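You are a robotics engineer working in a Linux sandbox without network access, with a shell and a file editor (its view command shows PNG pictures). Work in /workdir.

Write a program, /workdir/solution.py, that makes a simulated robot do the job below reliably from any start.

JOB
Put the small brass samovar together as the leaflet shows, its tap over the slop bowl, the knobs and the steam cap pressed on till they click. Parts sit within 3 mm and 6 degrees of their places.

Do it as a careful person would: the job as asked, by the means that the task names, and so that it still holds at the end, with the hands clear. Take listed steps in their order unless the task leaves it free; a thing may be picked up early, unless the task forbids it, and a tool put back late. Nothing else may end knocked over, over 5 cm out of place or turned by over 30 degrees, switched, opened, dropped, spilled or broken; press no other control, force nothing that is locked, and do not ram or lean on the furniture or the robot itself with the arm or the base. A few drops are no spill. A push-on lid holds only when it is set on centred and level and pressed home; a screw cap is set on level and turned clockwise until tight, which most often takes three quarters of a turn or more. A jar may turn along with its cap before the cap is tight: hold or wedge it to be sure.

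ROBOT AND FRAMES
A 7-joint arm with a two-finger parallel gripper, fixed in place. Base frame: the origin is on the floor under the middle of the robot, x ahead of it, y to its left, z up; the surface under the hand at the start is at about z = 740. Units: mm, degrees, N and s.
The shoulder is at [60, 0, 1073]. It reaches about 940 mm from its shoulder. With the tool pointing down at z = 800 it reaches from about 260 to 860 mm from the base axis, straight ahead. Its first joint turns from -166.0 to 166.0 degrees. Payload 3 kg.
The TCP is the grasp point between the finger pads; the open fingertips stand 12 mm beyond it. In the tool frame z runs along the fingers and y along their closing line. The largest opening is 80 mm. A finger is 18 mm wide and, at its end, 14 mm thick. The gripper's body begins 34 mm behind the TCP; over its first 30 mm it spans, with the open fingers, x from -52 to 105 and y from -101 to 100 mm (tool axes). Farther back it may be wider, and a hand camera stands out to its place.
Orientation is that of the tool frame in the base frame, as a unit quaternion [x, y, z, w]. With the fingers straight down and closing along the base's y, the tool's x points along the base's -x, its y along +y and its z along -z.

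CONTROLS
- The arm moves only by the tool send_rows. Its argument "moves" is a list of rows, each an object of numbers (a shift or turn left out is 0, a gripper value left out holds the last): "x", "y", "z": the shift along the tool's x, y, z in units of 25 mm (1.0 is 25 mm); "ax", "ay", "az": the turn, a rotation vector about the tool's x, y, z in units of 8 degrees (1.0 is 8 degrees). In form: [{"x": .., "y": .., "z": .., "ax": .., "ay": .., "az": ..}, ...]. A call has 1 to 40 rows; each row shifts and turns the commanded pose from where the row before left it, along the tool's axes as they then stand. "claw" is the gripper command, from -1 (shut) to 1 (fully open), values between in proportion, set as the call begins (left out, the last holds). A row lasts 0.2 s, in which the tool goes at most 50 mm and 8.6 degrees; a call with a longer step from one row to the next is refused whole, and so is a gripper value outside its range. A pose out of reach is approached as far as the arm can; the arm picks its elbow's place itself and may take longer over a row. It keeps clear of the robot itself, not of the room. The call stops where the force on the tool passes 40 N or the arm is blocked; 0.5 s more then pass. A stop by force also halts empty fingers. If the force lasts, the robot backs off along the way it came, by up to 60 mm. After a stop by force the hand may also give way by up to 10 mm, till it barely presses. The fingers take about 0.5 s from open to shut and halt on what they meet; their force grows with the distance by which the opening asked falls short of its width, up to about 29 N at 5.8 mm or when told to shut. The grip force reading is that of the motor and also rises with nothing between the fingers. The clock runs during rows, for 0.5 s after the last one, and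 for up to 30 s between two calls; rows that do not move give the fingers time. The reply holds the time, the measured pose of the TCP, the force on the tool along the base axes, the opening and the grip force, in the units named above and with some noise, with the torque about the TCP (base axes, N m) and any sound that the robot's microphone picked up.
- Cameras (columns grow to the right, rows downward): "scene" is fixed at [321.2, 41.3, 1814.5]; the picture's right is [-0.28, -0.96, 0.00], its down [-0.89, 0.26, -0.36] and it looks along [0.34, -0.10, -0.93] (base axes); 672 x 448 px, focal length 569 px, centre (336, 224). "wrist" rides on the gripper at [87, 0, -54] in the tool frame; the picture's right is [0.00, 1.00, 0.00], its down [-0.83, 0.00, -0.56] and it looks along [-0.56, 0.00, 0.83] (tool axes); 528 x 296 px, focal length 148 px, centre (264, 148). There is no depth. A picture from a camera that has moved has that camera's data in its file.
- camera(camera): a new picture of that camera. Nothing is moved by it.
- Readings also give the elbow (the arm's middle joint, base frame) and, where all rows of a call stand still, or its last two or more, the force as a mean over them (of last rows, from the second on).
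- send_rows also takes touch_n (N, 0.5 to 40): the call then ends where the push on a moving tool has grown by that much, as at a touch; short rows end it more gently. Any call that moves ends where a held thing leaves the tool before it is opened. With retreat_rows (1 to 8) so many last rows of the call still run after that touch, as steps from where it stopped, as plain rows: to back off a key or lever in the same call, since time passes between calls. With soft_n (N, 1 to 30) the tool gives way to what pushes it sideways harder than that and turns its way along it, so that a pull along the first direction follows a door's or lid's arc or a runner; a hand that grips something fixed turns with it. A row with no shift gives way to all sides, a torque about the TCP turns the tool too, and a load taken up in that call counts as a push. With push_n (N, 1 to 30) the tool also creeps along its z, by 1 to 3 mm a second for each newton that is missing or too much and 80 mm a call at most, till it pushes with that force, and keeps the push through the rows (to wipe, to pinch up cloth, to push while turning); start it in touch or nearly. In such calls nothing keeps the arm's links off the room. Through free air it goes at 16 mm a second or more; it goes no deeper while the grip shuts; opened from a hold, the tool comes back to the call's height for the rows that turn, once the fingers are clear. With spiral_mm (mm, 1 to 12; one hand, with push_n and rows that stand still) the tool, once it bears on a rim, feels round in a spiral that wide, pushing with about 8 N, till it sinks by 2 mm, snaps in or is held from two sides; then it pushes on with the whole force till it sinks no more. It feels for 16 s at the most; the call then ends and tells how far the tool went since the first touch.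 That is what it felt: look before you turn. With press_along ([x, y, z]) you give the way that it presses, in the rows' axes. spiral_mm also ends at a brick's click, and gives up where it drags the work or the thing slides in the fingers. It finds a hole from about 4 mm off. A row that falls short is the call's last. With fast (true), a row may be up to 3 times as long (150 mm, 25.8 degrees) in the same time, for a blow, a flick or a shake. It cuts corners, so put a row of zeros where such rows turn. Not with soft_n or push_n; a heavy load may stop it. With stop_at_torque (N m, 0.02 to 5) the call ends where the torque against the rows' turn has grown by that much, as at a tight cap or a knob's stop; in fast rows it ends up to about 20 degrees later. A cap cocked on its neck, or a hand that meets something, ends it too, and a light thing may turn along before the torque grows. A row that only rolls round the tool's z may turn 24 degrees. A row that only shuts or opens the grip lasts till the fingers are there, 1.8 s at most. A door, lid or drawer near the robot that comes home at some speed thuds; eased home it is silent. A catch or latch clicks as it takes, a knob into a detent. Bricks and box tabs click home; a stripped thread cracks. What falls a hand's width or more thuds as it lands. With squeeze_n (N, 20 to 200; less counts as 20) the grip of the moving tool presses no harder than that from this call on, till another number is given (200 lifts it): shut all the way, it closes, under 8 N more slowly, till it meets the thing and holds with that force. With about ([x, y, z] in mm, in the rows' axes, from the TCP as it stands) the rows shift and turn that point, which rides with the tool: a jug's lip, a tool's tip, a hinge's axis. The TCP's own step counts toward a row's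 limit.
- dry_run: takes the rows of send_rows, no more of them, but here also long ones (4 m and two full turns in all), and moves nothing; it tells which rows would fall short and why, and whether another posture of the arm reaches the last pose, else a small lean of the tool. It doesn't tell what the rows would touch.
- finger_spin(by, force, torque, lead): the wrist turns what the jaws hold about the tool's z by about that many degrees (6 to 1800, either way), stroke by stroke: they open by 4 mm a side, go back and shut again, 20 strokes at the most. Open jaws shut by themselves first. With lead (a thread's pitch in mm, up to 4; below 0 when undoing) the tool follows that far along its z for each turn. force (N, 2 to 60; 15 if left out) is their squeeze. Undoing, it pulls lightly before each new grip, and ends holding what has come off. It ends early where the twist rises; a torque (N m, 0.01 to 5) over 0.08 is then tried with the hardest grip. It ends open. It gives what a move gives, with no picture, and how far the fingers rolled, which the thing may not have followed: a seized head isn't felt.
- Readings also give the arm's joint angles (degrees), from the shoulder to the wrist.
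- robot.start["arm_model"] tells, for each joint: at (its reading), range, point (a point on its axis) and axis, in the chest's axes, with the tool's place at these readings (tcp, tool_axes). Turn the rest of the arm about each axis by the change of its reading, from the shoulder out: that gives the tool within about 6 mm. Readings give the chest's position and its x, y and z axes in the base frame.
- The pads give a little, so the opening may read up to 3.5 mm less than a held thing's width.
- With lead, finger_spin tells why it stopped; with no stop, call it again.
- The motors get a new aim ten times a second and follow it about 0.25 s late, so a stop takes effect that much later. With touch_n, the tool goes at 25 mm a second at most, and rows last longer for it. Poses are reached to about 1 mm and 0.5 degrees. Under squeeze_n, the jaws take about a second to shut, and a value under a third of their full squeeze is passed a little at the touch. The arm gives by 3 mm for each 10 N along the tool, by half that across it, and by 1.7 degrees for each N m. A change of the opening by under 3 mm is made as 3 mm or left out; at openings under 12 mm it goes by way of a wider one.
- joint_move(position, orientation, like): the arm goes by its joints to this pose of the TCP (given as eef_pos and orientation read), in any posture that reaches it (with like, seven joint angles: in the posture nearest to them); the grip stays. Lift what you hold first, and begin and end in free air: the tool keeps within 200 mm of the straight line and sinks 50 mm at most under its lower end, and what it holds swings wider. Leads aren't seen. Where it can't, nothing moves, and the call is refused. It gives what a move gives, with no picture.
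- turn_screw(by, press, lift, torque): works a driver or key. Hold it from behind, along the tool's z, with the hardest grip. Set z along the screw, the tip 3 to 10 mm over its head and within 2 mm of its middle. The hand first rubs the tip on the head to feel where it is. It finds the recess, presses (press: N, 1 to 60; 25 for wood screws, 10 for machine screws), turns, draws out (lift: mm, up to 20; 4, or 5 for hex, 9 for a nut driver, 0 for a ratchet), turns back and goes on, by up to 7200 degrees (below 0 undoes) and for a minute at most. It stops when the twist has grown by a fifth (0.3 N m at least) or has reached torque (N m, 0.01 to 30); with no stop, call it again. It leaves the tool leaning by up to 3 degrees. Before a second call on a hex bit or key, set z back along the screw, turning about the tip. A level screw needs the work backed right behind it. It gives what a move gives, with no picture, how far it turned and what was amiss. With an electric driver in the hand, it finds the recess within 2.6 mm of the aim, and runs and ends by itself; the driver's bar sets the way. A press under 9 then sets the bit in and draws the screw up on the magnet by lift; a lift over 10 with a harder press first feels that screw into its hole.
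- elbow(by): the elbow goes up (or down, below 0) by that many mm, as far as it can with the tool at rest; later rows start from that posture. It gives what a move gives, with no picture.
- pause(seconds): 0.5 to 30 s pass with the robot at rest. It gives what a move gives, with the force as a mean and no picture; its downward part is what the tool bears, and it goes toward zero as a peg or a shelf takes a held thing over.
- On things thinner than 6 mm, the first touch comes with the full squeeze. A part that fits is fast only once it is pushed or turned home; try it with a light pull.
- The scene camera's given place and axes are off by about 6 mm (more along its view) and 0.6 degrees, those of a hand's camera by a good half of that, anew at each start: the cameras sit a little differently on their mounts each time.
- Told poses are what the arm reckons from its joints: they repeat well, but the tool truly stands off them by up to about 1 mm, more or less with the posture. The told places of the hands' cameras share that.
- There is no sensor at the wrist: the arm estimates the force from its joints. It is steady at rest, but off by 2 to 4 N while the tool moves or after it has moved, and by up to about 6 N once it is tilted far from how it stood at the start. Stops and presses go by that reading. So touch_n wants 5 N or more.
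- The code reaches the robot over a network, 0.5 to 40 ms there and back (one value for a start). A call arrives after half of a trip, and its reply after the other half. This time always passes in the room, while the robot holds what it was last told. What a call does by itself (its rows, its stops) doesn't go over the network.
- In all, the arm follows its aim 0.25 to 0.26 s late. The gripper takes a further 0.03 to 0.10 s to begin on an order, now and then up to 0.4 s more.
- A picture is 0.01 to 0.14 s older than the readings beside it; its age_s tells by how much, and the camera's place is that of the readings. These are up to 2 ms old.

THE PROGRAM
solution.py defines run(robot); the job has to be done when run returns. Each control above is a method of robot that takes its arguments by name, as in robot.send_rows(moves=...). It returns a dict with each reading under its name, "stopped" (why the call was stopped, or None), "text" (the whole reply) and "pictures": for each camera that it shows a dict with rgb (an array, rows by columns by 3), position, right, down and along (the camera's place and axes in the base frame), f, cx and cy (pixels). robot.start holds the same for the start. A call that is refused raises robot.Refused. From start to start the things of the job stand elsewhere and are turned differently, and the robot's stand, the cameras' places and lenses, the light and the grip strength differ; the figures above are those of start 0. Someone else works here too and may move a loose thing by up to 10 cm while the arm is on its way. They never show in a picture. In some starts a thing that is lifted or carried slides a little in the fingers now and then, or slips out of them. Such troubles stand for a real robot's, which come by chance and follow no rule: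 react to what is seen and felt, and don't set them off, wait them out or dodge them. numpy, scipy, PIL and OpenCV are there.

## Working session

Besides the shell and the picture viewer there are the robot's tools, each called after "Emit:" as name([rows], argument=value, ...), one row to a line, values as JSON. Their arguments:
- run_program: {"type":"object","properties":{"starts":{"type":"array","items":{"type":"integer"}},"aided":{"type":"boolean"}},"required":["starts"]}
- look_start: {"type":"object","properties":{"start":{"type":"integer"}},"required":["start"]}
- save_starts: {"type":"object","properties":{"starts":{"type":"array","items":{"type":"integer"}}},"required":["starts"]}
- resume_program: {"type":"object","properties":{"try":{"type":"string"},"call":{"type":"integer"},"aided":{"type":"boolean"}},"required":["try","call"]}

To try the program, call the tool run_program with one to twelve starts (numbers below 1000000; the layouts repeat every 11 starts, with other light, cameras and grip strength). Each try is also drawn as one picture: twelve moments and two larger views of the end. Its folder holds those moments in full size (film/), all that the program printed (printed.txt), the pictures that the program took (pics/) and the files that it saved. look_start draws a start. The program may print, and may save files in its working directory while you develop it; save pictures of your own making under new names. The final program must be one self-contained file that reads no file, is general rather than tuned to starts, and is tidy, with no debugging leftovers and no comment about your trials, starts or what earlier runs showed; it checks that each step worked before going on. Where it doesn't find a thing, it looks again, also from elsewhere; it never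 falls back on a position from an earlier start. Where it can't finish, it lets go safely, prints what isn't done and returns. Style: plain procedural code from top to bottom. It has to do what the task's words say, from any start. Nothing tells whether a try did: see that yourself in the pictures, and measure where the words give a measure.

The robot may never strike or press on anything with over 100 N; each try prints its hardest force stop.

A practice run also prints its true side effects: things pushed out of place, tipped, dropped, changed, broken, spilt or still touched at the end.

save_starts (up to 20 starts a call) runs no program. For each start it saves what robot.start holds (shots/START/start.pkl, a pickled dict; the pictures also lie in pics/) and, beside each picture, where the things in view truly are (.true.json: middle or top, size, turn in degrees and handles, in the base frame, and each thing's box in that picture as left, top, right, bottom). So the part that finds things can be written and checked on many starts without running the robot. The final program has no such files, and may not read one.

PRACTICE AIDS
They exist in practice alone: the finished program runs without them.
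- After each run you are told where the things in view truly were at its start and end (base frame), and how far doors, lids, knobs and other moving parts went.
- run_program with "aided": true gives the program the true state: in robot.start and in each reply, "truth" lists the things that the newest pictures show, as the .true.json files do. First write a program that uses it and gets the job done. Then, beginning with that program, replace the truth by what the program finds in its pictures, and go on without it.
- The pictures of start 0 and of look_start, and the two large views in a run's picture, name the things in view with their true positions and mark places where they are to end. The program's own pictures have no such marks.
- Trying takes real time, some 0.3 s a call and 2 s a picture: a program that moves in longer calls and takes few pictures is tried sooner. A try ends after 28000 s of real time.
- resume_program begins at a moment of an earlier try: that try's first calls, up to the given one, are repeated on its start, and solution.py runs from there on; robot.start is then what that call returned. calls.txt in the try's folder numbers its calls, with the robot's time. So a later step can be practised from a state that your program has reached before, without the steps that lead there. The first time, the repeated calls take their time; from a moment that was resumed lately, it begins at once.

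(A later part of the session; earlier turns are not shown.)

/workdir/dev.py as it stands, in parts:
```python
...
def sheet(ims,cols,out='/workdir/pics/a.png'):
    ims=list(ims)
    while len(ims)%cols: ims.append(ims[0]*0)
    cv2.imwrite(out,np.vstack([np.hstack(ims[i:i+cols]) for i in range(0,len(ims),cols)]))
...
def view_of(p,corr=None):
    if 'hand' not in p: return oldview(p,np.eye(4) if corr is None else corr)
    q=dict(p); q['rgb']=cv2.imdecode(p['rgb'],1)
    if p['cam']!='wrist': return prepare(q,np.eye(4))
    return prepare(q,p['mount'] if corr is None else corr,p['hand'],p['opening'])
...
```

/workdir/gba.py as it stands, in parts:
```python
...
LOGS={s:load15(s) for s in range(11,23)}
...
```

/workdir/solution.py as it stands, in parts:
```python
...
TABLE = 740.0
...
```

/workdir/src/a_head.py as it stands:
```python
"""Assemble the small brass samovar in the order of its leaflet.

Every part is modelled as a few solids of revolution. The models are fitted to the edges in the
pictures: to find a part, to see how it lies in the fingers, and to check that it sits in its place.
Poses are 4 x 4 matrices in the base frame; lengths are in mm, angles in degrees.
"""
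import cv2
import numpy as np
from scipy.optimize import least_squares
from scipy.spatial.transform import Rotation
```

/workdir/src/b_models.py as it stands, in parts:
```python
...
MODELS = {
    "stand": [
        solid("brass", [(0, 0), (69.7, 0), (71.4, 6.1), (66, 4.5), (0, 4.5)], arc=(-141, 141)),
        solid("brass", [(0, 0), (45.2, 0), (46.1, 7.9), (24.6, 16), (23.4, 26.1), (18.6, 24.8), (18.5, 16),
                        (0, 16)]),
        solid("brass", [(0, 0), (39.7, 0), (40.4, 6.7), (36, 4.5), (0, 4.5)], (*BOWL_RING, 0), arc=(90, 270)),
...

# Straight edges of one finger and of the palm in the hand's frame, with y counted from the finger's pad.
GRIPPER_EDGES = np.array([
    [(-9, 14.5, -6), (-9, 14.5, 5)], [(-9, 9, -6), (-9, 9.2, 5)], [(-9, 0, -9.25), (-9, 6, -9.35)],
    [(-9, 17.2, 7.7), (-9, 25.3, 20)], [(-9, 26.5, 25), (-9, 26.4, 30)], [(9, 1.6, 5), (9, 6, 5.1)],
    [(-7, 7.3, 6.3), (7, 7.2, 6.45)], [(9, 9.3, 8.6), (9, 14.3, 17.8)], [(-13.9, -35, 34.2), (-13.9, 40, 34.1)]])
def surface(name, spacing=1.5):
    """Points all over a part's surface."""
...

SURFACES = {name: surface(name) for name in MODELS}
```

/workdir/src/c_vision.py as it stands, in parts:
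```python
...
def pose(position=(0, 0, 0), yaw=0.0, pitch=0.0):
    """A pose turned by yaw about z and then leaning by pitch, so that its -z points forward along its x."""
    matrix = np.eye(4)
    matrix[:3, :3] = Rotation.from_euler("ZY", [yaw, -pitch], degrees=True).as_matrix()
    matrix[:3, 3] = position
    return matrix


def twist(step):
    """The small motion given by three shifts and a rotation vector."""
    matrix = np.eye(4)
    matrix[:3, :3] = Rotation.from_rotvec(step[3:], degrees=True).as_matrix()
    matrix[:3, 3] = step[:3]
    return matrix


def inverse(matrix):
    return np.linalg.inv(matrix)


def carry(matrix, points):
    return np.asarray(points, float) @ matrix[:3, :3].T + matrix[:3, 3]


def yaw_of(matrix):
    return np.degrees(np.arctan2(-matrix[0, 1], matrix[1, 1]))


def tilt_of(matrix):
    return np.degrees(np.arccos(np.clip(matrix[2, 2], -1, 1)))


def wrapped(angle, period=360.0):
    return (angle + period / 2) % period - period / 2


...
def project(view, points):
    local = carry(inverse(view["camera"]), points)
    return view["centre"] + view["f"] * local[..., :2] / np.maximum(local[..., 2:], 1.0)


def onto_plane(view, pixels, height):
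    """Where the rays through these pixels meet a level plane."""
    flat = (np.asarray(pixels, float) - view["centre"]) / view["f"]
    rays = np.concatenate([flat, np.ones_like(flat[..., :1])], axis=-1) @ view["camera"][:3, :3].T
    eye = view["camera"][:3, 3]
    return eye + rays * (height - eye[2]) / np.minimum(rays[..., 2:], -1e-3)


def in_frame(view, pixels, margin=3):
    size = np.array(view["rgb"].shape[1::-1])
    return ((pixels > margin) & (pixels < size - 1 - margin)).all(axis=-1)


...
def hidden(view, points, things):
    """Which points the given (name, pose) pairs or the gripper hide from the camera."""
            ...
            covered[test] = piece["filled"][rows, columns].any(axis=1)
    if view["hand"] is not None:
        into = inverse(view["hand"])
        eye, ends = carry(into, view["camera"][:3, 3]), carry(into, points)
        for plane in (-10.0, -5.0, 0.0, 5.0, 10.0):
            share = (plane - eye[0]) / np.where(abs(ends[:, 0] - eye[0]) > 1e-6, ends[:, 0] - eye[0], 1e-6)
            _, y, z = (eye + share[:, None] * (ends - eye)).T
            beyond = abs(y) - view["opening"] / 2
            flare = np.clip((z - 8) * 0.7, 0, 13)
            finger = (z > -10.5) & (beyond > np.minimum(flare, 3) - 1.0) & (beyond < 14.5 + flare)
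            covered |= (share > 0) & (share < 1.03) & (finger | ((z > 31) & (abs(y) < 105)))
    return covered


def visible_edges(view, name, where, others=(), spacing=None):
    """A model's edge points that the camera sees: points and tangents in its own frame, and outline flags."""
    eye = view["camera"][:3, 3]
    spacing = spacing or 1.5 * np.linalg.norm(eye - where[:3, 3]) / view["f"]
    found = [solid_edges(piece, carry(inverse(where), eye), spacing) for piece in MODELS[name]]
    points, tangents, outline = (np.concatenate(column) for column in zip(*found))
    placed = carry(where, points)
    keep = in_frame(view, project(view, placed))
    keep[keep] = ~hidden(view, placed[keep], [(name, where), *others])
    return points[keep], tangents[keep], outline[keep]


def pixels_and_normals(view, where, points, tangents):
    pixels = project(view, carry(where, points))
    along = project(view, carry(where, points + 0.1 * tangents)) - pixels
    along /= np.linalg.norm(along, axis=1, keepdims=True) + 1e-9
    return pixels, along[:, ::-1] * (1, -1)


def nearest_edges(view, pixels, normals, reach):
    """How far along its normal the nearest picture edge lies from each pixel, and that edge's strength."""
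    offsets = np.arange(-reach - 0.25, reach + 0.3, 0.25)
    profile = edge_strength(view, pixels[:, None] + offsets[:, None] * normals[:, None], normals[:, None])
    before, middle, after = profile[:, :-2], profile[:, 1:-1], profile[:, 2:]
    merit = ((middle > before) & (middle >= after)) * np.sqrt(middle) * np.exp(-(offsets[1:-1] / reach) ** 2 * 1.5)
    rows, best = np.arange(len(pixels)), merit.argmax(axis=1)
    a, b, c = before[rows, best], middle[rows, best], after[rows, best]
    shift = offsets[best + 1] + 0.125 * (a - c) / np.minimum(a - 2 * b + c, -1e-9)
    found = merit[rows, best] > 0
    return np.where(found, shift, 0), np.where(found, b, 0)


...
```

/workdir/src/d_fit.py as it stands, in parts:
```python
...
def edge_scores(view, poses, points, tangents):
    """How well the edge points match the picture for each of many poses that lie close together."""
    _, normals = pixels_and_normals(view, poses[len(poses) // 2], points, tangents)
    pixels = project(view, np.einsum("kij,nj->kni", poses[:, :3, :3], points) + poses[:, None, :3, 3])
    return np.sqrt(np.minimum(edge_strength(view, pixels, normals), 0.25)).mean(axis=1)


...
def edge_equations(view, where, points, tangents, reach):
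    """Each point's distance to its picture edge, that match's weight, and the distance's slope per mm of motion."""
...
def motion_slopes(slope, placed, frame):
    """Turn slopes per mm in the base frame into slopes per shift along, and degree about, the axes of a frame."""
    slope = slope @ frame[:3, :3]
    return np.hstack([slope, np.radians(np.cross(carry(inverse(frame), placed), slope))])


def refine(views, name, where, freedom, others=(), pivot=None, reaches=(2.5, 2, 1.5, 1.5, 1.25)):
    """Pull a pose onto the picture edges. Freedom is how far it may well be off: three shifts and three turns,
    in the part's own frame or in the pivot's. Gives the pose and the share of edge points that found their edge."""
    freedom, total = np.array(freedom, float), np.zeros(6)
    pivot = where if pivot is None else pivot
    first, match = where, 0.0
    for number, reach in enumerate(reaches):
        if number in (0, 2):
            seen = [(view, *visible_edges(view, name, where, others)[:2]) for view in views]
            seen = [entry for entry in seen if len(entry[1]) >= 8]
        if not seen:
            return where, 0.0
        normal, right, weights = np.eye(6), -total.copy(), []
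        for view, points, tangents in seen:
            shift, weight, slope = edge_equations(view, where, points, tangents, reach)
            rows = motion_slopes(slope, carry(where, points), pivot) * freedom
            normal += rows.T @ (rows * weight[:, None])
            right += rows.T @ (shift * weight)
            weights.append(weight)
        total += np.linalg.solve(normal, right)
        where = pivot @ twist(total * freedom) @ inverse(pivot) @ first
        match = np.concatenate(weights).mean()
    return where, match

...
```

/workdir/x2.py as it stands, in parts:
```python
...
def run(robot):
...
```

```bash
cd /workdir; python3 - <<'EOF'
s=open('src/d_fit.py').read()
s=s[:s.index('def refine(')]
s+='''def refine(views, name, where, freedom, others=(), pivot=None, reach=2.5):
    """Pull a pose onto the picture edges. Freedom is how far it may well be off: three shifts and three turns,
    in the part's own frame or in the pivot's. Gives the pose and the share of edge points that found their edge."""
    freedom, total = np.array(freedom, float), np.zeros(6)
    pivot = where if pivot is None else pivot
    first, match = where, 0.0
    for number, reach in enumerate(np.geomspace(reach, 1.75, 16)):
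        if number in (0, 8):
            seen = [(view, *visible_edges(view, name, where, others)[:2]) for view in views]
            seen = [entry for entry in seen if len(entry[1]) >= 8]
        if not seen:
            return where, 0.0
        normal, right, weights = np.eye(6), -total.copy(), []
        for view, points, tangents in seen:
            shift, weight, slope = edge_equations(view, where, points, tangents, reach)
            rows = motion_slopes(slope, carry(where, points), pivot) * freedom
            normal += rows.T @ (rows * weight[:, None])
            right += rows.T @ (shift * weight)
            weights.append(weight)
        total += 1.5 * np.linalg.solve(normal, right)
        where = pivot @ twist(total * freedom) @ inverse(pivot) @ first
        match = np.concatenate(weights).mean()
    return where, match


def gripper_edges(opening):
    """Points along the edges of both fingers and the palm, and their tangents, in the hand's frame."""
    starts, ends = (GRIPPER_EDGES + (0, opening / 2, 0)).transpose(1, 0, 2)
    points = np.linspace(starts, ends, 10).reshape(-1, 3)
    tangents = np.tile((ends - starts) / np.linalg.norm(ends - starts, axis=1, keepdims=True), (10, 1))
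    return np.vstack([points, points * (1, -1, 1)]), np.vstack([tangents, tangents * (1, -1, 1)])


def rough_mount(views):
    """The shift of the wrist camera from its told place that lays the gripper's edges onto the pictures."""
    points, tangents = gripper_edges(views[0]["opening"])
    shifts = np.mgrid[-9:9.1:0.75, -9:9.1:0.75, -14:14.1:1].reshape(3, -1).T
    scores = 0
    for view in views:
        hands = np.repeat(view["hand"][None], len(shifts), axis=0)
        hands[:, :3, 3] -= shifts @ view["told"][:3, :3].T
        scores = scores + edge_scores({**view, "camera": view["told"]}, hands, points[::2], tangents[::2])
    return pose(shifts[scores.argmax()])


def fit_mount(views, mount, things=()):
    """The wrist camera's offset from its told place, from the gripper's edges and those of things on the table."""
    names, poses = [name for name, _ in things], [where for _, where in things]
    freedom = np.array([4, 4, 4, 0.4, 0.4, 0.4] + [5, 5, 3] * len(things))
    seen = [(view, None, *gripper_edges(view["opening"])) for view in views]
    seen += [(view, k, *visible_edges(view, name, where, things[:k] + things[k + 1:])[:2])
             for view in views for k, (name, where) in enumerate(things)]
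    for reach in np.geomspace(3.5, 1.75, 30):
        normal, right = np.eye(len(freedom)), np.zeros(len(freedom))
        right[3:6] = -Rotation.from_matrix(mount[:3, :3]).as_rotvec(degrees=True) / freedom[3:6]
        for view, k, points, tangents in seen:
            if len(points) < 8:
                continue
            view["camera"] = view["told"] @ mount
            where = view["hand"] if k is None else poses[k]
            shift, weight, slope = edge_equations(view, where, points, tangents, reach)
            rows = np.zeros((len(points), len(freedom)))
            rows[:, :6] = -motion_slopes(slope, carry(where, points), view["camera"])
            if k is not None:
                rows[:, 6 + 3 * k:9 + 3 * k] = motion_slopes(slope, carry(where, points), where)[:, [0, 1, 5]]
                rows[:, 8 + 3 * k] *= names[k] not in ROUND
                weight = weight * 0.3
            rows *= freedom
            normal += rows.T @ (rows * weight[:, None])
            right += rows.T @ (shift * weight)
        step = 1.5 * np.linalg.solve(normal, right) * freedom
        mount = mount @ twist(step[:6])
        poses = [where @ pose((x, y, 0), turn) for where, (x, y, turn) in zip(poses, step[6:].reshape(-1, 3))]
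    for view in views:
        view["camera"] = view["told"] @ mount
    return mount


'''
open('src/d_fit.py','w').write(s)
s=open('src/b_models.py').read()
s=s.replace("# Straight edges of one finger",'ROUND = [name for name in MODELS if name not in ("stand", "body", "key", "key block", "lid", "teapot")]\n\n# Straight edges of one finger')
open('src/b_models.py','w').write(s)
s=open('src/c_vision.py').read()
s=s.replace("offsets = np.arange(-reach - 0.25, reach + 0.3, 0.25)","offsets = np.arange(-int(reach * 4) - 1, int(reach * 4) + 2) / 4")
s=s.replace('''            flare = np.clip((z - 8) * 0.7, 0, 13)
            finger = (z > -10.5) & (beyond > np.minimum(flare, 3) - 1.0) & (beyond < 14.5 + flare)''','''            flare = np.clip((z - 5) * 0.68, 0, 12.5)
            finger = (z > -10.5) & (beyond > np.minimum(flare, 3) - 1.0) & (beyond < 15.5 + flare)''')
open('src/c_vision.py','w').write(s)
EOF
sed -i '/least_squares/d' src/a_head.py
cat >> dev.py <<'EOF'
from scipy.optimize import least_squares
NOM=np.array([[0,.83,.56,-86.61],[1,0,0,-.1],[0,.56,-.83,54.41],[0,0,0,1.]])
def vec(M): return np.array([*M[:3,3],*Rotation.from_matrix(M[:3,:3]).as_rotvec(degrees=True)])
EOF
cat > t11.py <<'EOF'
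from gba import *
C,insts=pickle.load(open('truth15.pkl','rb')); E=[]
for s in LOGS:
    t0=time.time(); V=[view_of(p) for p in LOGS[s][1:7]]
    for v in V: v['hand']=v['told']@inverse(NOM)
    M0=rough_mount(V[:3]); M1=fit_mount(V,M0); t1=time.time()
    th=[(I['name'],I['T0']@pose((2,-1,0))) for I in insts if I['start']==s and 3 in I['pics']]
    M2=fit_mount(V,M1,th); e=[vec(inverse(C[s])@M) for M in (M0,M1,M2)]; E.append(e); print(s,e[0][:3],e[1],e[2],round(t1-t0,1),round(time.time()-t1,1))
print(np.mean(E,0),np.std(E,0),sep='\n')
EOF
OMP_NUM_THREADS=1 python3 t11.py
```

```text
11 [-0.02 -0.78  0.37] [ 0.03 -0.51  0.28 -0.33  0.01  0.  ] [ 0.03 -0.11  0.04 -0.05  0.02  0.02] 1.2 1.4
12 [-0.47 -0.35  0.13] [-0.11 -0.09  0.13 -0.09  0.08  0.05] [-0.    0.04  0.05  0.01 -0.    0.02] 1.0 1.3
13 [-0.85 -0.24 -0.27] [ 0.   -0.27  0.16 -0.2   0.02  0.  ] [0.03 0.07 0.02 0.04 0.02 0.02] 1.1 1.3
14 [-0.71 -0.16  0.09] [-0.4  -0.58  0.44 -0.45  0.18 -0.06] [ 0.11  0.08  0.04  0.07 -0.01  0.08] 1.0 1.3
15 [ 0.62  0.93 -0.56] [ 0.21  0.11  0.01  0.06 -0.08  0.05] [ 0.03 -0.05  0.08 -0.07  0.    0.02] 1.1 1.3
16 [-0.9  -0.1   0.49] [-0.58  0.04  0.05  0.    0.22 -0.18] [-0.13  0.07  0.01  0.01  0.1   0.01] 1.1 1.3
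17 [ 0.39 -0.16 -0.56] [-0.03 -0.05  0.04 -0.04  0.04  0.02] [ 0.06 -0.14  0.08 -0.11 -0.    0.03] 1.0 1.3
18 [-0.3   0.02 -0.21] [-0.14  0.15 -0.04  0.1   0.07 -0.02] [-0.06 -0.03  0.03 -0.03  0.04 -0.  ] 1.1 1.3
19 [ 0.25 -1.07  0.38] [ 0.72 -0.47  0.42 -0.39 -0.29  0.18] [ 0.05  0.22 -0.06  0.12 -0.02  0.01] 1.1 1.3
20 [-0.46  0.28 -0.4 ] [-0.13 -0.34  0.16 -0.21  0.05 -0.01] [-0.02  0.09  0.01  0.05  0.01 -0.  ] 1.1 1.3
21 [-0.2   0.34 -0.03] [-0.06 -0.26  0.13 -0.15  0.04  0.03] [ 0.03  0.05 -0.    0.05 -0.01  0.02] 1.0 1.3
22 [-1.63 -0.28  0.1 ] [-0.87 -0.47  0.4  -0.35  0.34 -0.26] [-0.11 -0.08  0.18 -0.05  0.12  0.02] 1.1 1.4
[[-0.36 -0.13 -0.04 -0.05  0.22  0.02]
 [-0.11 -0.23  0.18 -0.17  0.06 -0.02]
 [ 0.    0.02  0.04  0.    0.02  0.02]]
[[0.6  0.49 0.35 0.33 0.28 0.19]
 [0.38 0.24 0.16 0.18 0.15 0.11]
 [0.07 0.1  0.06 0.06 0.04 0.02]]
```

```bash
cd /workdir; git init -q 2>/dev/null; mv src/e_motion.py src/f_motion.py; sed -i 's/\[a-e\]_/[a-z]_/' dev.py
cat > src/e_find.py <<'EOF'
# ---------------------------------------------------------------- finding parts on the table

WORK_AREA = np.array([(300, -600), (945, 600)])


def ramp(values, low, high):
    return np.clip((values - low) / (high - low), 0, 1)


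def tints(rgb):
    """Each pixel's redness, blueness and brightness, on scales on which a shadow changes the last alone."""
    logs = np.log(cv2.GaussianBlur(rgb, (0, 0), 0.7) + 0.02)
    return np.dstack([logs[..., 0] - logs[..., 1], logs[..., 2] - logs[..., 1], logs[..., 1]])


def table_tint(view):
    pixels = tints(view["rgb"]).reshape(-1, 3)
    greenest = np.median(pixels[pixels[:, 0] < np.percentile(pixels[:, 0], 40)], axis=0)
    return np.median(pixels[(abs(pixels - greenest)[:, :2] < 0.08).all(axis=1)], axis=0)


def add_colours(view, table):
    """Add to a view how much each pixel looks like any thing and like each material, and which pixels count."""
    red, blue, light = (tints(view["rgb"]) - table).transpose(2, 0, 1)
    thing = np.maximum(ramp(np.hypot(red, 0.7 * blue), 0.08, 0.18), ramp(-light, 0.9, 1.3))
    view.update(thing=thing, brass=thing * ramp(-blue - 0.35 * red, 0.0, 0.12), copper=ramp(red + 0.4 * blue, 0.25, 0.4),
                dark=thing * ramp(-light, 0.3, 0.6) * ramp(blue, -0.3, -0.15),
                white=thing * ramp(blue, -0.05, 0.03) * ramp(light, -0.8, -0.1))
    view["wood"] = view["copper"]
    ground = onto_plane(view, np.dstack(np.indices(thing.shape)[::-1]), TABLE)
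    gripper = hidden(view, ground.reshape(-1, 3), []).reshape(thing.shape)
    view["clear"] = ~grown(gripper, 2)
    view["work"] = view["clear"] & ((ground[..., :2] > WORK_AREA[0]) & (ground[..., :2] < WORK_AREA[1])).all(axis=2)


def grown(mask, radius):
    return cv2.dilate(mask.astype(np.uint8), cv2.getStructuringElement(cv2.MORPH_ELLIPSE, (2 * radius + 1,) * 2)) > 0


def silhouette(view, name, where):
    """The pixels that a part covers, and the share of the part that is inside the picture."""
    pixel = np.linalg.norm(view["camera"][:3, 3] - where[:3, 3]) / view["f"]
    pixels = project(view, carry(where, SURFACES[name][::int(np.clip(pixel ** 2 / 1.5, 1, 3))]))
    inside = in_frame(view, pixels, 0)
    mask = np.zeros(view["rgb"].shape[:2], np.uint8)
    columns, rows = np.round(pixels[inside]).astype(int).T
    mask[rows, columns] = 1
    return cv2.morphologyEx(mask, cv2.MORPH_CLOSE, np.ones((3 if pixel > 0.9 else 5,) * 2)) > 0, inside.mean()


def unexplained(view, things):
    """The pixels of the work area that none of the known things accounts for."""
    free = view["work"].copy()
    for name, where in things:
        covered = grown(silhouette(view, name, where)[0], 2)
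        if name == "stand":
            covered &= ~grown(cv2.blur(view["dark"] + view["white"] * (view["brass"] < 0.1), (3, 3)) > 0.7, 2)
        free &= ~covered
    return free


def overlap(view, free, name, where):
    """How well a part's silhouette matches the picture in shape and colour, and how much of it could be judged."""
    mask, inside = silhouette(view, name, where)
    seen = mask & free
    if seen.sum() < 12:
        return 0.0, 0.0
    around = grown(mask, int(np.clip(np.sqrt(mask.sum()) / 4, 2, 8))) & ~mask & free
    shape = view["thing"][seen].sum() / (seen.sum() + view["thing"][around].sum())
    colour = min(1.0, view[MODELS[name][0]["colour"]][seen].mean() / 0.4)
    return shape * colour, inside * seen.sum() / mask.sum()


def resting(name, tilt, turn=0.0):
    """The pose of a part that lies on the table at the origin, tilted so far from upright."""
    tilted = pose(yaw=turn, pitch=tilt)
    points = carry(tilted, SURFACES[name])
    return pose((0, 0, TABLE - points[:, 2].min())) @ tilted


def slide_onto(view, free, name, where, pixel):
    """Shift a part over the table to where its silhouette best covers the patch round a pixel."""
    middle = carry(where, SURFACES[name].mean(axis=0))
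    where = pose(onto_plane(view, pixel, middle[2]) - middle) @ where
    evidence = ((view["thing"] - 0.5) * free).astype(np.float32)
    for _ in range(2):
        mask = silhouette(view, name, where)[0]
        if not mask.any():
            break
        x, y, width, height = cv2.boundingRect(mask.astype(np.uint8))
        span = int(max(width, height) / 3) + 2
        window = np.pad(evidence, span)[y:y + height + 2 * span, x:x + width + 2 * span]
        fit = cv2.matchTemplate(window, mask[y:y + height, x:x + width].astype(np.float32), cv2.TM_CCORR)
        middle = carry(where, SURFACES[name].mean(axis=0))
        target = project(view, middle) + cv2.minMaxLoc(cv2.GaussianBlur(fit, (3, 3), 0))[3] - span
        where = pose(onto_plane(view, target, middle[2]) - middle) @ where
    return where


def patches(view, free):
    """The middle and the pixels of each unexplained patch in a view."""
    count, labels, sizes, middles = cv2.connectedComponentsWithStats(((view["thing"] > 0.5) & free).astype(np.uint8))
    return [(middles[k], labels == k) for k in range(1, count) if sizes[k, cv2.CC_STAT_AREA] >= 16]


def rate(views, frees, name, where, others=()):
    """Fit a candidate to the views that show it best. Gives a score from 0 to 1 and the fitted pose."""
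    distances = [np.linalg.norm(view["camera"][:3, 3] - where[:3, 3]) for view in views]
    merits = np.array([overlap(view, free, name, where)[1] for view, free in zip(views, frees)])
    best = [k for k in np.argsort(-merits ** 2 / np.square(distances))[:3] if merits[k] > 0.4]
    if not best:
        return 0.0, where
    edges = 0.45
    if name != "key block":
        turning = 6.0 * (name not in ROUND or 5 < tilt_of(where) < 175)
        where, edges = refine([views[k] for k in best], name, where, (4, 4, 0, 0, 0, turning), others,
                              pose(carry(where, SURFACES[name].mean(axis=0))), reach=3.5)
    shapes, shares = np.array([overlap(views[k], frees[k], name, where) for k in best]).T
    return np.average(shapes, weights=shares + 1e-6) * np.sqrt(min(edges / 0.5, 1.2)), where


def candidates(views, frees, name, stances, others=()):
    """Scored poses for a part: the best of its stances at each unexplained patch of its colour and size."""
    size = np.ptp(SURFACES[name], axis=0).max()
    spots = [(np.linalg.norm(onto_plane(view, middle, TABLE) - view["camera"][:3, 3]), k, middle, mask)
             for k, (view, free) in enumerate(zip(views, frees)) for middle, mask in patches(view, free)]
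    found = []
    for distance, k, middle, mask in sorted(spots, key=lambda spot: spot[0]):
        view, free = views[k], frees[k]
        across = np.sqrt(mask.sum()) * distance / view["f"]
        if not 0.25 < across / size < 2.2 or view[MODELS[name][0]["colour"]][mask].mean() < 0.2:
            continue
        if any(score > 0.45 and mask[silhouette(view, name, where)[0]].sum() > 0.5 * mask.sum() for score, where in found):
            continue
        tried = [slide_onto(view, free, name, stance, middle) for stance in stances]
        shapes = [np.prod(np.power(overlap(view, free, name, where), (1, 0.25))) for where in tried]
        found += [rate(views, frees, name, tried[j], others) for j in np.argsort(shapes)[::-1][:4] if shapes[j] > 0.45]
    return sorted(found, key=lambda entry: -entry[0])


def upright_stances(name):
    turns = {"stand": range(0, 360, 15), "body": range(0, 360, 20), "teapot": range(0, 360, 20), "key block": range(0, 90, 10)}
    return [resting(name, 0, turn) for turn in turns.get(name, [0])]


def find_all(views, wanted, things):
    """Look for the wanted parts, standing upright. Gives those found as (name, pose) pairs, surest first."""
    wanted, found = list(wanted), []
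    for least in (0.7, 0.6, 0.5):
        frees = [unexplained(view, things + found) for view in views]
        offers = [(score, name, where) for name in set(wanted)
                  for score, where in candidates(views, frees, name, upright_stances(name), things + found)]
        for score, name, where in sorted(offers, key=lambda offer: -offer[0]):
            if score > least and name in wanted and not any(clash((name, where), other) for other in found):
                wanted.remove(name)
                found.append((name, where))
    return found


def clash(first, second):
    """Whether two things would stand in the same place on the table."""
    radii = [MODELS[name][0]["section"][:, 0].max() for name, _ in (first, second)]
    return np.linalg.norm(first[1][:2, 3] - second[1][:2, 3]) < 0.7 * sum(radii)


EOF
cat > t12.py <<'EOF'
from gba import *
C,insts=pickle.load(open('truth15.pkl','rb'))
W=[n for n in MODELS if n!='key']+['knob']
for s in map(int,sys.argv[1:]):
    t0=time.time(); V=[view_of(p) for p in LOGS[s][1:7]]
    M1=fit_mount(V,rough_mount(V[:3])); tt=table_tint(V[1])
    for v in V: add_colours(v,tt)
    truth=[(I['name'],I['T0']) for I in insts if I['start']==s and 3 in I['pics']]; truth+=[('key block',T@pose((0,0,-6))) for n,T in truth if n=='key']
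    frees=[v['work'] for v in V]; out=[]
    for n in dict.fromkeys(W):
        c=candidates(V,frees,n,upright_stances(n)); good=[];bad=[]
        for sc,T in c:
            d=[(np.linalg.norm(T[:2,3]-U[:2,3]),abs(wrapped(yaw_of(T)-yaw_of(U),90 if n=='key block' else 360))*(n not in ROUND and n!='lid'),m) for m,U in truth]; d.sort()
            (good if d[0][2]==n and d[0][0]<6 and d[0][1]<12 else bad).append((sc,*d[0]))
        out.append(f"{n} "+(f"{good[0][0]:.2f}({good[0][1]:.1f},{good[0][2]:.0f})" if good else 'NONE')+(f" /{bad[0][0]:.2f} {bad[0][3]} {bad[0][1]:.0f} {bad[0][2]:.0f}" if bad and bad[0][0]>.45 else ''))
    print(s,round(time.time()-t0),' | '.join(out),flush=True)
EOF
export OMP_NUM_THREADS=1; (timeout 560 python3 t12.py 11 12 13 14 15 16 > o1.txt 2>&1 & timeout 560 python3 t12.py 17 18 19 20 21 22 > o2.txt 2>&1; wait); cat o1.txt o2.txt
```

```text
11 30 stand 0.74(1.8,1) /0.55 stand 2 16 | slop bowl 0.87(1.0,0) /0.47 crown 7 0 | ash cup 0.77(1.0,0) | collar 0.65(1.3,0) /0.52 crown 2 0 | grate 0.77(0.9,0) | body NONE /0.61 body 0 175 | tube 0.65(0.6,0) | key block NONE /0.53 key 14 36 | ring 0.56(1.9,0) | lid 0.67(1.2,0) | knob 0.62(1.0,0) /0.73 key 118 0 | steam cap 0.75(0.4,0) | crown 0.70(1.7,0) /0.50 collar 1 0 | teapot 0.73(1.6,0) /0.59 teapot 1 174 | sieve 0.66(1.3,0) | china lid 0.84(0.8,0)
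12 24 stand 0.82(1.1,0) /0.60 stand 7 4 | slop bowl 0.89(0.5,0) /0.47 collar 4 0 | ash cup 0.93(0.9,0) /0.47 grate 6 0 | collar 0.70(0.3,0) /0.58 crown 2 0 | grate 0.86(1.0,0) | body 0.79(0.5,0) /0.74 body 0 180 | tube 0.74(1.8,0) | key block NONE /0.86 key 1 3 | ring 0.67(0.9,0) | lid 0.80(0.6,0) | knob 0.81(0.3,0) | steam cap NONE /0.78 china lid 102 0 | crown 0.89(0.4,0) /0.57 collar 0 0 | teapot 0.68(1.6,2) /0.64 teapot 1 94 | sieve 0.77(0.7,0) | china lid 0.92(0.8,0)
13 29 stand 0.76(1.1,0) /0.49 stand 1 106 | slop bowl 0.89(1.1,0) /0.47 crown 5 0 | ash cup 0.82(0.8,0) | collar 0.65(1.6,0) /0.54 crown 2 0 | grate 0.79(1.0,0) | body 0.68(0.6,0) /0.62 body 0 180 | tube 0.00(1.5,0) | key block NONE /0.86 key 2 1 | ring 0.57(0.7,0) | lid 0.72(1.2,0) | knob 0.75(1.1,0) | steam cap NONE /0.72 china lid 103 0 | crown 0.77(0.5,0) /0.54 collar 1 0 | teapot 0.72(0.4,1) /0.59 teapot 0 180 | sieve 0.73(1.0,0) | china lid 0.84(1.2,0)
14 32 stand 0.66(2.0,1) /0.48 stand 2 13 | slop bowl 0.68(1.7,0) | ash cup 0.68(2.1,0) | collar 0.62(0.5,0) /0.50 crown 2 0 | grate 0.73(2.1,0) | body NONE /0.61 body 0 179 | tube 0.58(4.4,0) | key block NONE /0.83 key 2 2 | ring 0.47(2.9,0) | lid 0.59(3.5,0) | knob 0.53(1.2,0) | steam cap NONE /0.59 crown 73 0 | crown 0.60(2.3,0) /0.50 collar 2 0 | teapot 0.50(3.5,6) /0.50 teapot 3 172 | sieve 0.63(2.8,0) | china lid 0.69(1.1,0)
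15 27 stand 0.91(0.9,1) /0.73 stand 1 13 | slop bowl 0.94(0.4,0) /0.53 crown 3 0 | ash cup 0.85(0.5,0) /0.51 grate 8 0 | collar 0.73(1.0,0) /0.58 crown 3 0 | grate 0.83(0.5,0) | body 0.63(0.9,5) /0.68 body 1 180 | tube 0.72(0.3,0) | key block NONE /0.87 key 0 2 | ring 0.80(1.0,0) | lid 0.93(1.8,0) | knob 0.75(1.6,0) /0.81 key 95 0 | steam cap NONE /0.78 china lid 89 0 | crown 0.93(1.5,0) /0.59 collar 1 0 | teapot 0.81(0.8,1) /0.70 teapot 1 179 | sieve 0.74(1.2,0) | china lid 0.95(0.7,0)
16 29 stand 0.88(1.0,1) /0.68 stand 1 16 | slop bowl 0.93(0.6,0) /0.51 crown 6 0 | ash cup 0.84(1.8,0) /0.48 grate 7 0 | collar 0.79(1.3,0) /0.58 crown 3 0 | grate 0.90(1.9,0) | body 0.78(1.4,1) /0.71 body 1 179 | tube 0.93(2.2,0) | key block NONE /0.85 key 3 4 | ring 0.85(2.1,0) | lid 0.98(2.1,0) | knob 0.76(2.4,0) | steam cap NONE /0.74 knob 43 0 | crown 0.86(1.2,0) /0.59 collar 2 0 | teapot 0.85(1.7,0) /0.72 teapot 1 178 | sieve 0.79(1.6,0) | china lid 0.88(1.4,0)
17 31 stand 0.80(1.4,0) /0.55 stand 1 166 | slop bowl 0.85(0.7,0) /0.50 crown 6 0 | ash cup 0.82(1.7,0) | collar 0.68(1.2,0) /0.58 crown 3 0 | grate 0.84(1.6,0) | body 0.46(5.9,10) /0.67 body 1 172 | tube 0.67(2.0,0) | key block NONE /0.84 key 3 4 | ring 0.66(1.8,0) | lid 0.77(1.8,0) | knob 0.76(0.8,0) | steam cap 0.78(0.7,0) | crown 0.84(1.3,0) /0.55 collar 2 0 | teapot NONE /0.61 teapot 1 171 | sieve 0.78(1.3,0) | china lid NONE /0.92 steam cap 111 0
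18 26 stand 0.88(1.1,0) /0.66 stand 1 13 | slop bowl 0.98(1.3,0) /0.52 collar 1 0 | ash cup 0.81(1.8,0) | collar 0.69(1.4,0) /0.55 crown 5 0 | grate 0.76(1.7,0) | body 0.69(1.3,5) /0.73 body 1 172 | tube 0.85(0.9,0) | key block NONE /0.86 key 1 3 | ring 0.75(2.0,0) | lid 0.86(1.4,0) | knob 0.81(1.2,0) /0.49 ash cup 7 0 | steam cap NONE /0.77 knob 84 0 | crown 0.90(1.4,0) /0.56 collar 1 0 | teapot 0.81(1.1,0) /0.68 teapot 1 179 | sieve 0.74(1.1,0) | china lid 0.95(1.2,0)
19 30 stand 0.68(1.3,1) /0.56 stand 1 13 | slop bowl 0.74(2.5,0) /0.46 crown 8 0 | ash cup 0.72(0.8,0) | collar 0.60(1.8,0) /0.52 crown 1 0 | grate 0.45(3.0,0) | body 0.62(1.0,0) /0.57 body 1 180 | tube 0.66(1.4,0) | key block NONE /0.84 key 3 4 | ring 0.53(1.7,0) | lid 0.60(2.2,0) | knob 0.52(1.5,0) | steam cap NONE /0.64 china lid 76 0 | crown 0.60(1.9,0) /0.47 collar 2 0 | teapot 0.62(0.8,1) /0.47 teapot 1 26 | sieve 0.66(1.7,0) | china lid 0.74(2.1,0)
20 30 stand 0.85(1.7,0) /0.62 stand 2 13 | slop bowl 0.92(1.5,0) /0.52 crown 6 0 | ash cup 0.95(1.0,0) | collar 0.75(1.8,0) /0.58 crown 3 0 | grate 0.84(1.6,0) | body NONE /0.71 body 2 176 | tube 0.87(2.0,0) | key block NONE /0.80 key 2 3 | ring 0.76(1.6,0) | lid 0.88(2.0,0) | knob 0.78(1.3,0) | steam cap NONE /0.80 teapot 91 0 | crown 0.89(1.3,0) /0.59 collar 2 0 | teapot 0.79(1.7,1) /0.64 teapot 2 106 | sieve 0.79(1.9,0) | china lid 0.99(1.9,0)
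21 29 stand 0.77(0.1,1) /0.52 stand 0 134 | slop bowl 0.89(1.0,0) /0.45 crown 9 0 | ash cup 0.74(0.8,0) | collar 0.70(0.8,0) /0.52 crown 2 0 | grate 0.75(0.5,0) | body NONE /0.62 body 0 145 | tube 0.69(1.3,0) | key block NONE /0.86 key 2 2 | ring 0.62(0.8,0) | lid 0.76(0.2,0) | knob 0.86(0.4,0) | steam cap NONE /0.61 knob 114 0 | crown 0.78(0.1,0) /0.50 collar 7 0 | teapot 0.71(0.3,1) /0.61 teapot 0 179 | sieve 0.72(0.5,0) | china lid 0.88(0.3,0)
22 31 stand 0.70(2.6,1) | slop bowl 0.70(1.5,0) /0.48 crown 6 0 | ash cup 0.75(2.7,0) | collar 0.56(1.2,0) /0.50 crown 4 0 | grate 0.72(1.5,0) | body NONE /0.61 body 1 172 | tube 0.61(1.0,0) | key block NONE /0.50 key 14 34 | ring 0.52(1.9,0) | lid 0.60(4.3,0) | knob 0.63(1.8,0) | steam cap NONE /0.58 china lid 56 0 | crown 0.62(2.9,0) /0.54 crown 7 0 | teapot 0.65(3.1,0) /0.53 teapot 3 175 | sieve 0.66(3.7,0) | china lid 0.73(4.0,0)
```

```bash
cd /workdir; python3 - <<'EOF'
s=open('src/e_find.py').read()
def rep(a,b):
    global s
    assert a in s,a
    s=s.replace(a,b)
rep('''    view["clear"] = ~grown(gripper, 2)
    view["work"] = view["clear"] & ((ground[..., :2] > WORK_AREA[0]) & (ground[..., :2] < WORK_AREA[1])).all(axis=2)
''','''    view["clear"] = ~grown(gripper, 2)
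    view["work"] = ((ground[..., :2] > WORK_AREA[0]) & (ground[..., :2] < WORK_AREA[1])).all(axis=2)
    view["thing"] = np.where(view["work"], thing, np.maximum(view["brass"], view["copper"]))
''')
rep('''    """The pixels of the work area that none of the known things accounts for."""
    free = view["work"].copy()''','''    """The pixels that neither the gripper nor any of the known things accounts for."""
    free = view["clear"].copy()''')
rep('''    count, labels, sizes, middles = cv2.connectedComponentsWithStats(((view["thing"] > 0.5) & free).astype(np.uint8))
''','''    marked = (view["thing"] > 0.5) & free & view["work"]
    count, labels, sizes, middles = cv2.connectedComponentsWithStats(marked.astype(np.uint8))
''')
rep('''def rate(views, frees, name, where, others=()):''','''def best_turn(views, name, where, others=(), turns=range(0, 360, 6)):
    """Turn a part about its axis to where the edges of its tap, spout, pins or bow match the pictures best."""
    scores = []
    for turn in turns:
        turned, strengths = where @ pose(yaw=turn), [np.zeros(5)]
        for view in views:
            points, tangents, _ = visible_edges(view, name, turned, others, first=1)
            if len(points):
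                pixels, normals = pixels_and_normals(view, turned, points, tangents)
                shift, strength = nearest_edges(view, pixels, normals, 2.0)
                strengths.append(np.sqrt(np.minimum(strength, 0.25)) * np.exp(-(shift / 1.5) ** 2))
        scores.append(np.concatenate(strengths).mean())
    return where @ pose(yaw=turns[int(np.argmax(scores))])


def best_views(views, frees, name, where):
    """The numbers of up to three views that show most of a part from nearest by."""
    distances = [np.linalg.norm(view["camera"][:3, 3] - where[:3, 3]) for view in views]
    shares = np.array([overlap(view, free, name, where)[1] for view, free in zip(views, frees)])
    return [k for k in np.argsort(-shares ** 2 / np.square(distances))[:3] if shares[k] > 0.4]


def rate(views, frees, name, where, others=()):''')
rep('''    distances = [np.linalg.norm(view["camera"][:3, 3] - where[:3, 3]) for view in views]
    merits = np.array([overlap(view, free, name, where)[1] for view, free in zip(views, frees)])
    best = [k for k in np.argsort(-merits ** 2 / np.square(distances))[:3] if merits[k] > 0.4]
''','''    best = best_views(views, frees, name, where)
''')
rep('''        found += [rate(views, frees, name, tried[j], others) for j in np.argsort(shapes)[::-1][:4] if shapes[j] > 0.45]
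    return sorted(found, key=lambda entry: -entry[0])
''','''        found += [rate(views, frees, name, tried[j], others) for j in np.argsort(shapes)[::-1][:tries] if shapes[j] > 0.45]
    found.sort(key=lambda entry: -entry[0])
    if found and name in ("body", "teapot") and tilt_of(found[0][1]) < 5:
        near = [views[k] for k in best_views(views, frees, name, found[0][1])]
        found[0] = rate(views, frees, name, best_turn(near, name, found[0][1], others), others)
    return found
''')
rep("def candidates(views, frees, name, stances, others=()):","def candidates(views, frees, name, stances, others=(), tries=2):")
rep('''"body": range(0, 360, 20), "teapot": range(0, 360, 20), "key block": range(0, 90, 10)}''','''"body": range(0, 360, 60), "teapot": range(0, 180, 45), "key block": range(0, 90, 10)}''')
a=s.index("def find_all"); b=s.index("def clash")
s=s[:a]+'''def find_upright(views, wanted, things, least):
    """Look for the wanted parts, standing upright. Gives those that score enough as (name, pose) pairs."""
    wanted, found = list(wanted), []
    frees = [unexplained(view, things) for view in views]
    offers = [(score, name, where) for name in sorted(set(wanted))
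              for score, where in candidates(views, frees, name, upright_stances(name), things)]
    for score, name, where in sorted(offers, key=lambda offer: -offer[0]):
        if score > least and name in wanted and not any(clash((name, where), other) for other in things + found):
            wanted.remove(name)
            found.append((name, where))
    return found


'''+s[b:]
open('src/e_find.py','w').write(s)
s=open('src/c_vision.py').read()
rep("others=(), spacing=None):","others=(), first=0):")
rep("    spacing = spacing or 1.5 *","    spacing = 1.5 *")
rep("for piece in MODELS[name]]\n    points","for piece in MODELS[name][first:]]\n    points")
rep('''    for name, where in things:
        for piece in MODELS[name]:
''','''    for name, where in things:
        offsets = where[:3, 3] - points
        along = np.maximum((offsets * rays).sum(axis=1), 0)
        if not len(points) or ((offsets ** 2).sum(axis=1) - along ** 2).min() > EXTENTS[name] ** 2:
            continue
        for piece in MODELS[name]:
''')
open('src/c_vision.py','w').write(s)
s=open('src/b_models.py').read()
rep("SURFACES = {name: surface(name) for name in MODELS}\n","SURFACES = {name: surface(name) for name in MODELS}\nEXTENTS = {name: np.linalg.norm(points, axis=1).max() for name, points in SURFACES.items()}\n")
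open('src/b_models.py','w').write(s)
EOF
cat > t13.py <<'EOF'
from gba import *
C,insts=pickle.load(open('truth15.pkl','rb'))
def go(s):
    W=[n for n in MODELS if n!='key']+['knob']
    t0=time.time(); V=[view_of(p) for p in LOGS[s][1:7]]
    M=fit_mount(V,rough_mount(V[:3])); tt=table_tint(V[1])
    for v in V: add_colours(v,tt)
    truth=[(I['name'],I['T0']) for I in insts if I['start']==s and 3 in I['pics']]; truth+=[('key block',T@pose((0,0,-6))) for n,T in truth if n=='key']
    things=[]; out=[]
    for least in (.65,.55,.42):
        new=find_upright(V,W,things,least); things+=new; out.append(f'#{len(new)}')
        for n,T in new:
            W.remove(n); d=sorted((np.linalg.norm(T[:2,3]-U[:2,3]),abs(wrapped(yaw_of(T)-yaw_of(U),90 if n=='key block' else 360))*(n not in ROUND and n!='lid'),m) for m,U in truth if m==n)
            if not d or d[0][0]>3.5 or d[0][1]>3: out.append(f'{n} {T[:2,3].round()} {np.round(d[0][:2],1) if d else ""}')
        if least==.65: M=fit_mount(V,M,[t for t in things if t[0]!='key block'])
    print(s,round(time.time()-t0),out,'missing',W,vec(inverse(C[s])@M),flush=True)
if sys.argv[1]=='p':
    import cProfile,pstats; cProfile.run('go(12)','/tmp/p'); pstats.Stats('/tmp/p').sort_stats('tottime').print_stats(14)
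else:
  for s in map(int,sys.argv[1:]): go(s)
EOF
export OMP_NUM_THREADS=1; (timeout 400 python3 t13.py 11 12 13 14 15 16 > o1.txt 2>&1 & timeout 400 python3 t13.py 17 18 19 20 21 22 > o2.txt 2>&1; wait); cat o1.txt o2.txt; python3 t13.py p | tail -22 | cut -c1-150
```

```text
11 24 ['#12', 'knob [ 471. -189.] [182.7   0. ]', '#4', 'key block [ 551. -100.] [1.6 4. ]', '#1'] missing [] [-0.35 -0.29 -0.02 -0.07  0.02  0.04]
12 17 ['#17', 'steam cap [ 481. -264.] ', '#0', '#0'] missing [] [ 0.29  0.23  0.09  0.   -0.02 -0.02]
13 21 ['#14', 'steam cap [ 575. -351.] ', '#3', '#0'] missing [] [ 0.28 -0.23  0.02  0.03  0.03  0.04]
14 32 ['#6', '#8', 'steam cap [ 648. -177.] ', '#3'] missing [] [ 0.4   0.27  0.37 -0.04 -0.02  0.09]
15 22 ['#17', 'knob [ 483. -168.] [155.4   0. ]', 'steam cap [ 588. -319.] ', '#0', '#0'] missing [] [-0.41 -0.13 -0.14 -0.07  0.03  0.04]
16 23 ['#17', 'key block [516. -40.] [2.8 4. ]', 'steam cap [ 517. -264.] ', '#0', '#0'] missing [] [-0.37 -0.25  0.04 -0.03  0.14  0.05]
17 21 ['#16', 'china lid [ 485. -273.] ', 'key block [528.  19.] [2.8 4. ]', '#1', 'body [812. 230.] [  0.8 180. ]', '#0'] missing [] [ 0.27  0.13  0.16 -0.11 -0.02  0.04]
18 18 ['#17', 'steam cap [ 474. -233.] ', '#0', '#0'] missing [] [-0.    0.06  0.15 -0.05  0.02 -0.02]
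19 25 ['#7', 'key block [528. -20.] [2.9 4. ]', '#7', 'steam cap [ 503. -224.] ', '#3'] missing [] [ 0.27 -0.07 -0.08 -0.12 -0.1  -0.05]
20 23 ['#16', 'steam cap [ 585. -297.] ', '#1', '#0'] missing [] [ 0.07  0.27  0.2   0.08  0.01 -0.01]
21 22 ['#15', '#2', 'steam cap [ 529. -216.] ', '#0'] missing [] [ 0.18 -0.09  0.04  0.06 -0.02  0.01]
22 34 ['#7', 'china lid [ 561. -359.] [4. 0.]', 'sieve [ 721. -369.] [3.7 0. ]', '#7', 'steam cap [ 545. -305.] ', '#3', 'key block [ 552. -101.] [2.9 4. ]'] missing [] [-0.39  0.48 -0.11  0.03  0.14  0.02]
         6827458 function calls (6827434 primitive calls) in 21.373 seconds

   Ordered by: internal time
   List reduced from 378 to 14 due to restriction <14>

   ncalls  tottime  percall  cumtime  percall filename:lineno(function)
   117688    3.072    0.000    3.072    0.000 {method 'reduce' of 'numpy.ufunc' objects}
     2518    1.726    0.001    1.726    0.001 {matchTemplate}
    10744    1.617    0.000    2.661    0.000 /workdir/src/c_vision.py:175(nearest_edges)
     7024    1.358    0.000    2.421    0.000 /workdir/src/c_vision.py:87(solid_edges)
   131019    1.301    0.000    1.479    0.000 /workdir/src/c_vision.py:23(carry)
     1490    1.278    0.001    2.187    0.001 /workdir/src/c_vision.py:118(hidden)
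     2908    1.104    0.000    1.104    0.000 {dilate}
    31643    0.970    0.000    1.855    0.000 /workdir/src/c_vision.py:55(project)
     6144    0.672    0.000    3.564    0.001 /workdir/src/e_find.py:41(silhouette)
     2865    0.568    0.000    3.940    0.001 /workdir/src/e_find.py:63(overlap)
        3    0.507    0.169    0.507    0.169 {built-in method numpy._core._multiarray_umath.c_einsum}
    10747    0.497    0.000    0.990    0.000 /workdir/src/c_vision.py:78(edge_strength)
    10747    0.455    0.000    0.455    0.000 {remap}
```

```bash
cd /workdir; python3 - <<'EOF'
s=open('src/e_find.py').read()
s=s.replace("turned, strengths = where @ pose(yaw=turn), [np.zeros(5)]","turned, score = where @ pose(yaw=turn), 0.0")
s=s.replace("strengths.append(np.sqrt(np.minimum(strength, 0.25)) * np.exp(-(shift / 1.5) ** 2))","score += (np.sqrt(np.minimum(strength, 0.25)) * np.exp(-(shift / 1.5) ** 2) - 0.12).sum()")
s=s.replace("scores.append(np.concatenate(strengths).mean())","scores.append(score)")
open('src/e_find.py','w').write(s)
EOF
python3 - <<'EOF'
from dev import *
C,insts=pickle.load(open('truth15.pkl','rb'))
for n,h in (('tube',128),('body',91),('lid',27),('ring',21),('stand',250)):
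    out=[]
    for I in insts:
        if I['name']==n:
            x,y,_=I['T0'][:3,3]; r=np.hypot(x-60,y)
            p=next(p for p in range(80) if np.hypot(r-210*np.sin(np.radians(p))-88*np.cos(np.radians(p)),740+h+210*np.cos(np.radians(p))-88*np.sin(np.radians(p))-1073)<705)
            out.append(f'({x:.0f},{y:.0f}) {p}')
    print(n,*out)
ims=[cv2.imread(f) for f in sorted(glob.glob('runs/012_start4/film/*.png'))[1:9:2]]; print(ims[0].shape); sheet(ims,2)
EOF
```

```text
tube (698,311) 0 (733,405) 0 (898,268) 29 (697,420) 0 (844,363) 23 (750,437) 7 (831,391) 23 (709,390) 0 (696,370) 0 (732,431) 2 (810,391) 16 (698,311) 0
body (861,228) 12 (819,220) 0 (764,226) 0 (843,224) 7 (779,225) 0 (782,199) 0 (812,230) 0 (817,232) 0 (796,213) 0 (831,210) 2 (802,196) 0 (861,228) 12
lid (838,-334) 21 (845,-346) 26 (801,-343) 10 (839,-352) 25 (834,-345) 21 (856,-335) 29 (834,-335) 20 (836,-355) 24 (815,-335) 13 (798,-339) 8 (804,-375) 16 (838,-334) 21
ring (858,-186) 11 (838,-194) 5 (831,-190) 3 (845,-158) 5 (840,-166) 4 (825,-171) 0 (805,-186) 0 (835,-212) 6 (842,-151) 4 (849,-149) 6 (802,-167) 0 (858,-186) 11
stand (791,-3) 0 (834,29) 0 (828,21) 0 (807,-15) 0 (787,11) 0 (749,12) 0 (729,5) 0 (792,-13) 0 (781,5) 0 (755,14) 0 (776,13) 0 (760,15) 0 (791,-3) 0
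(400, 640, 3)
```

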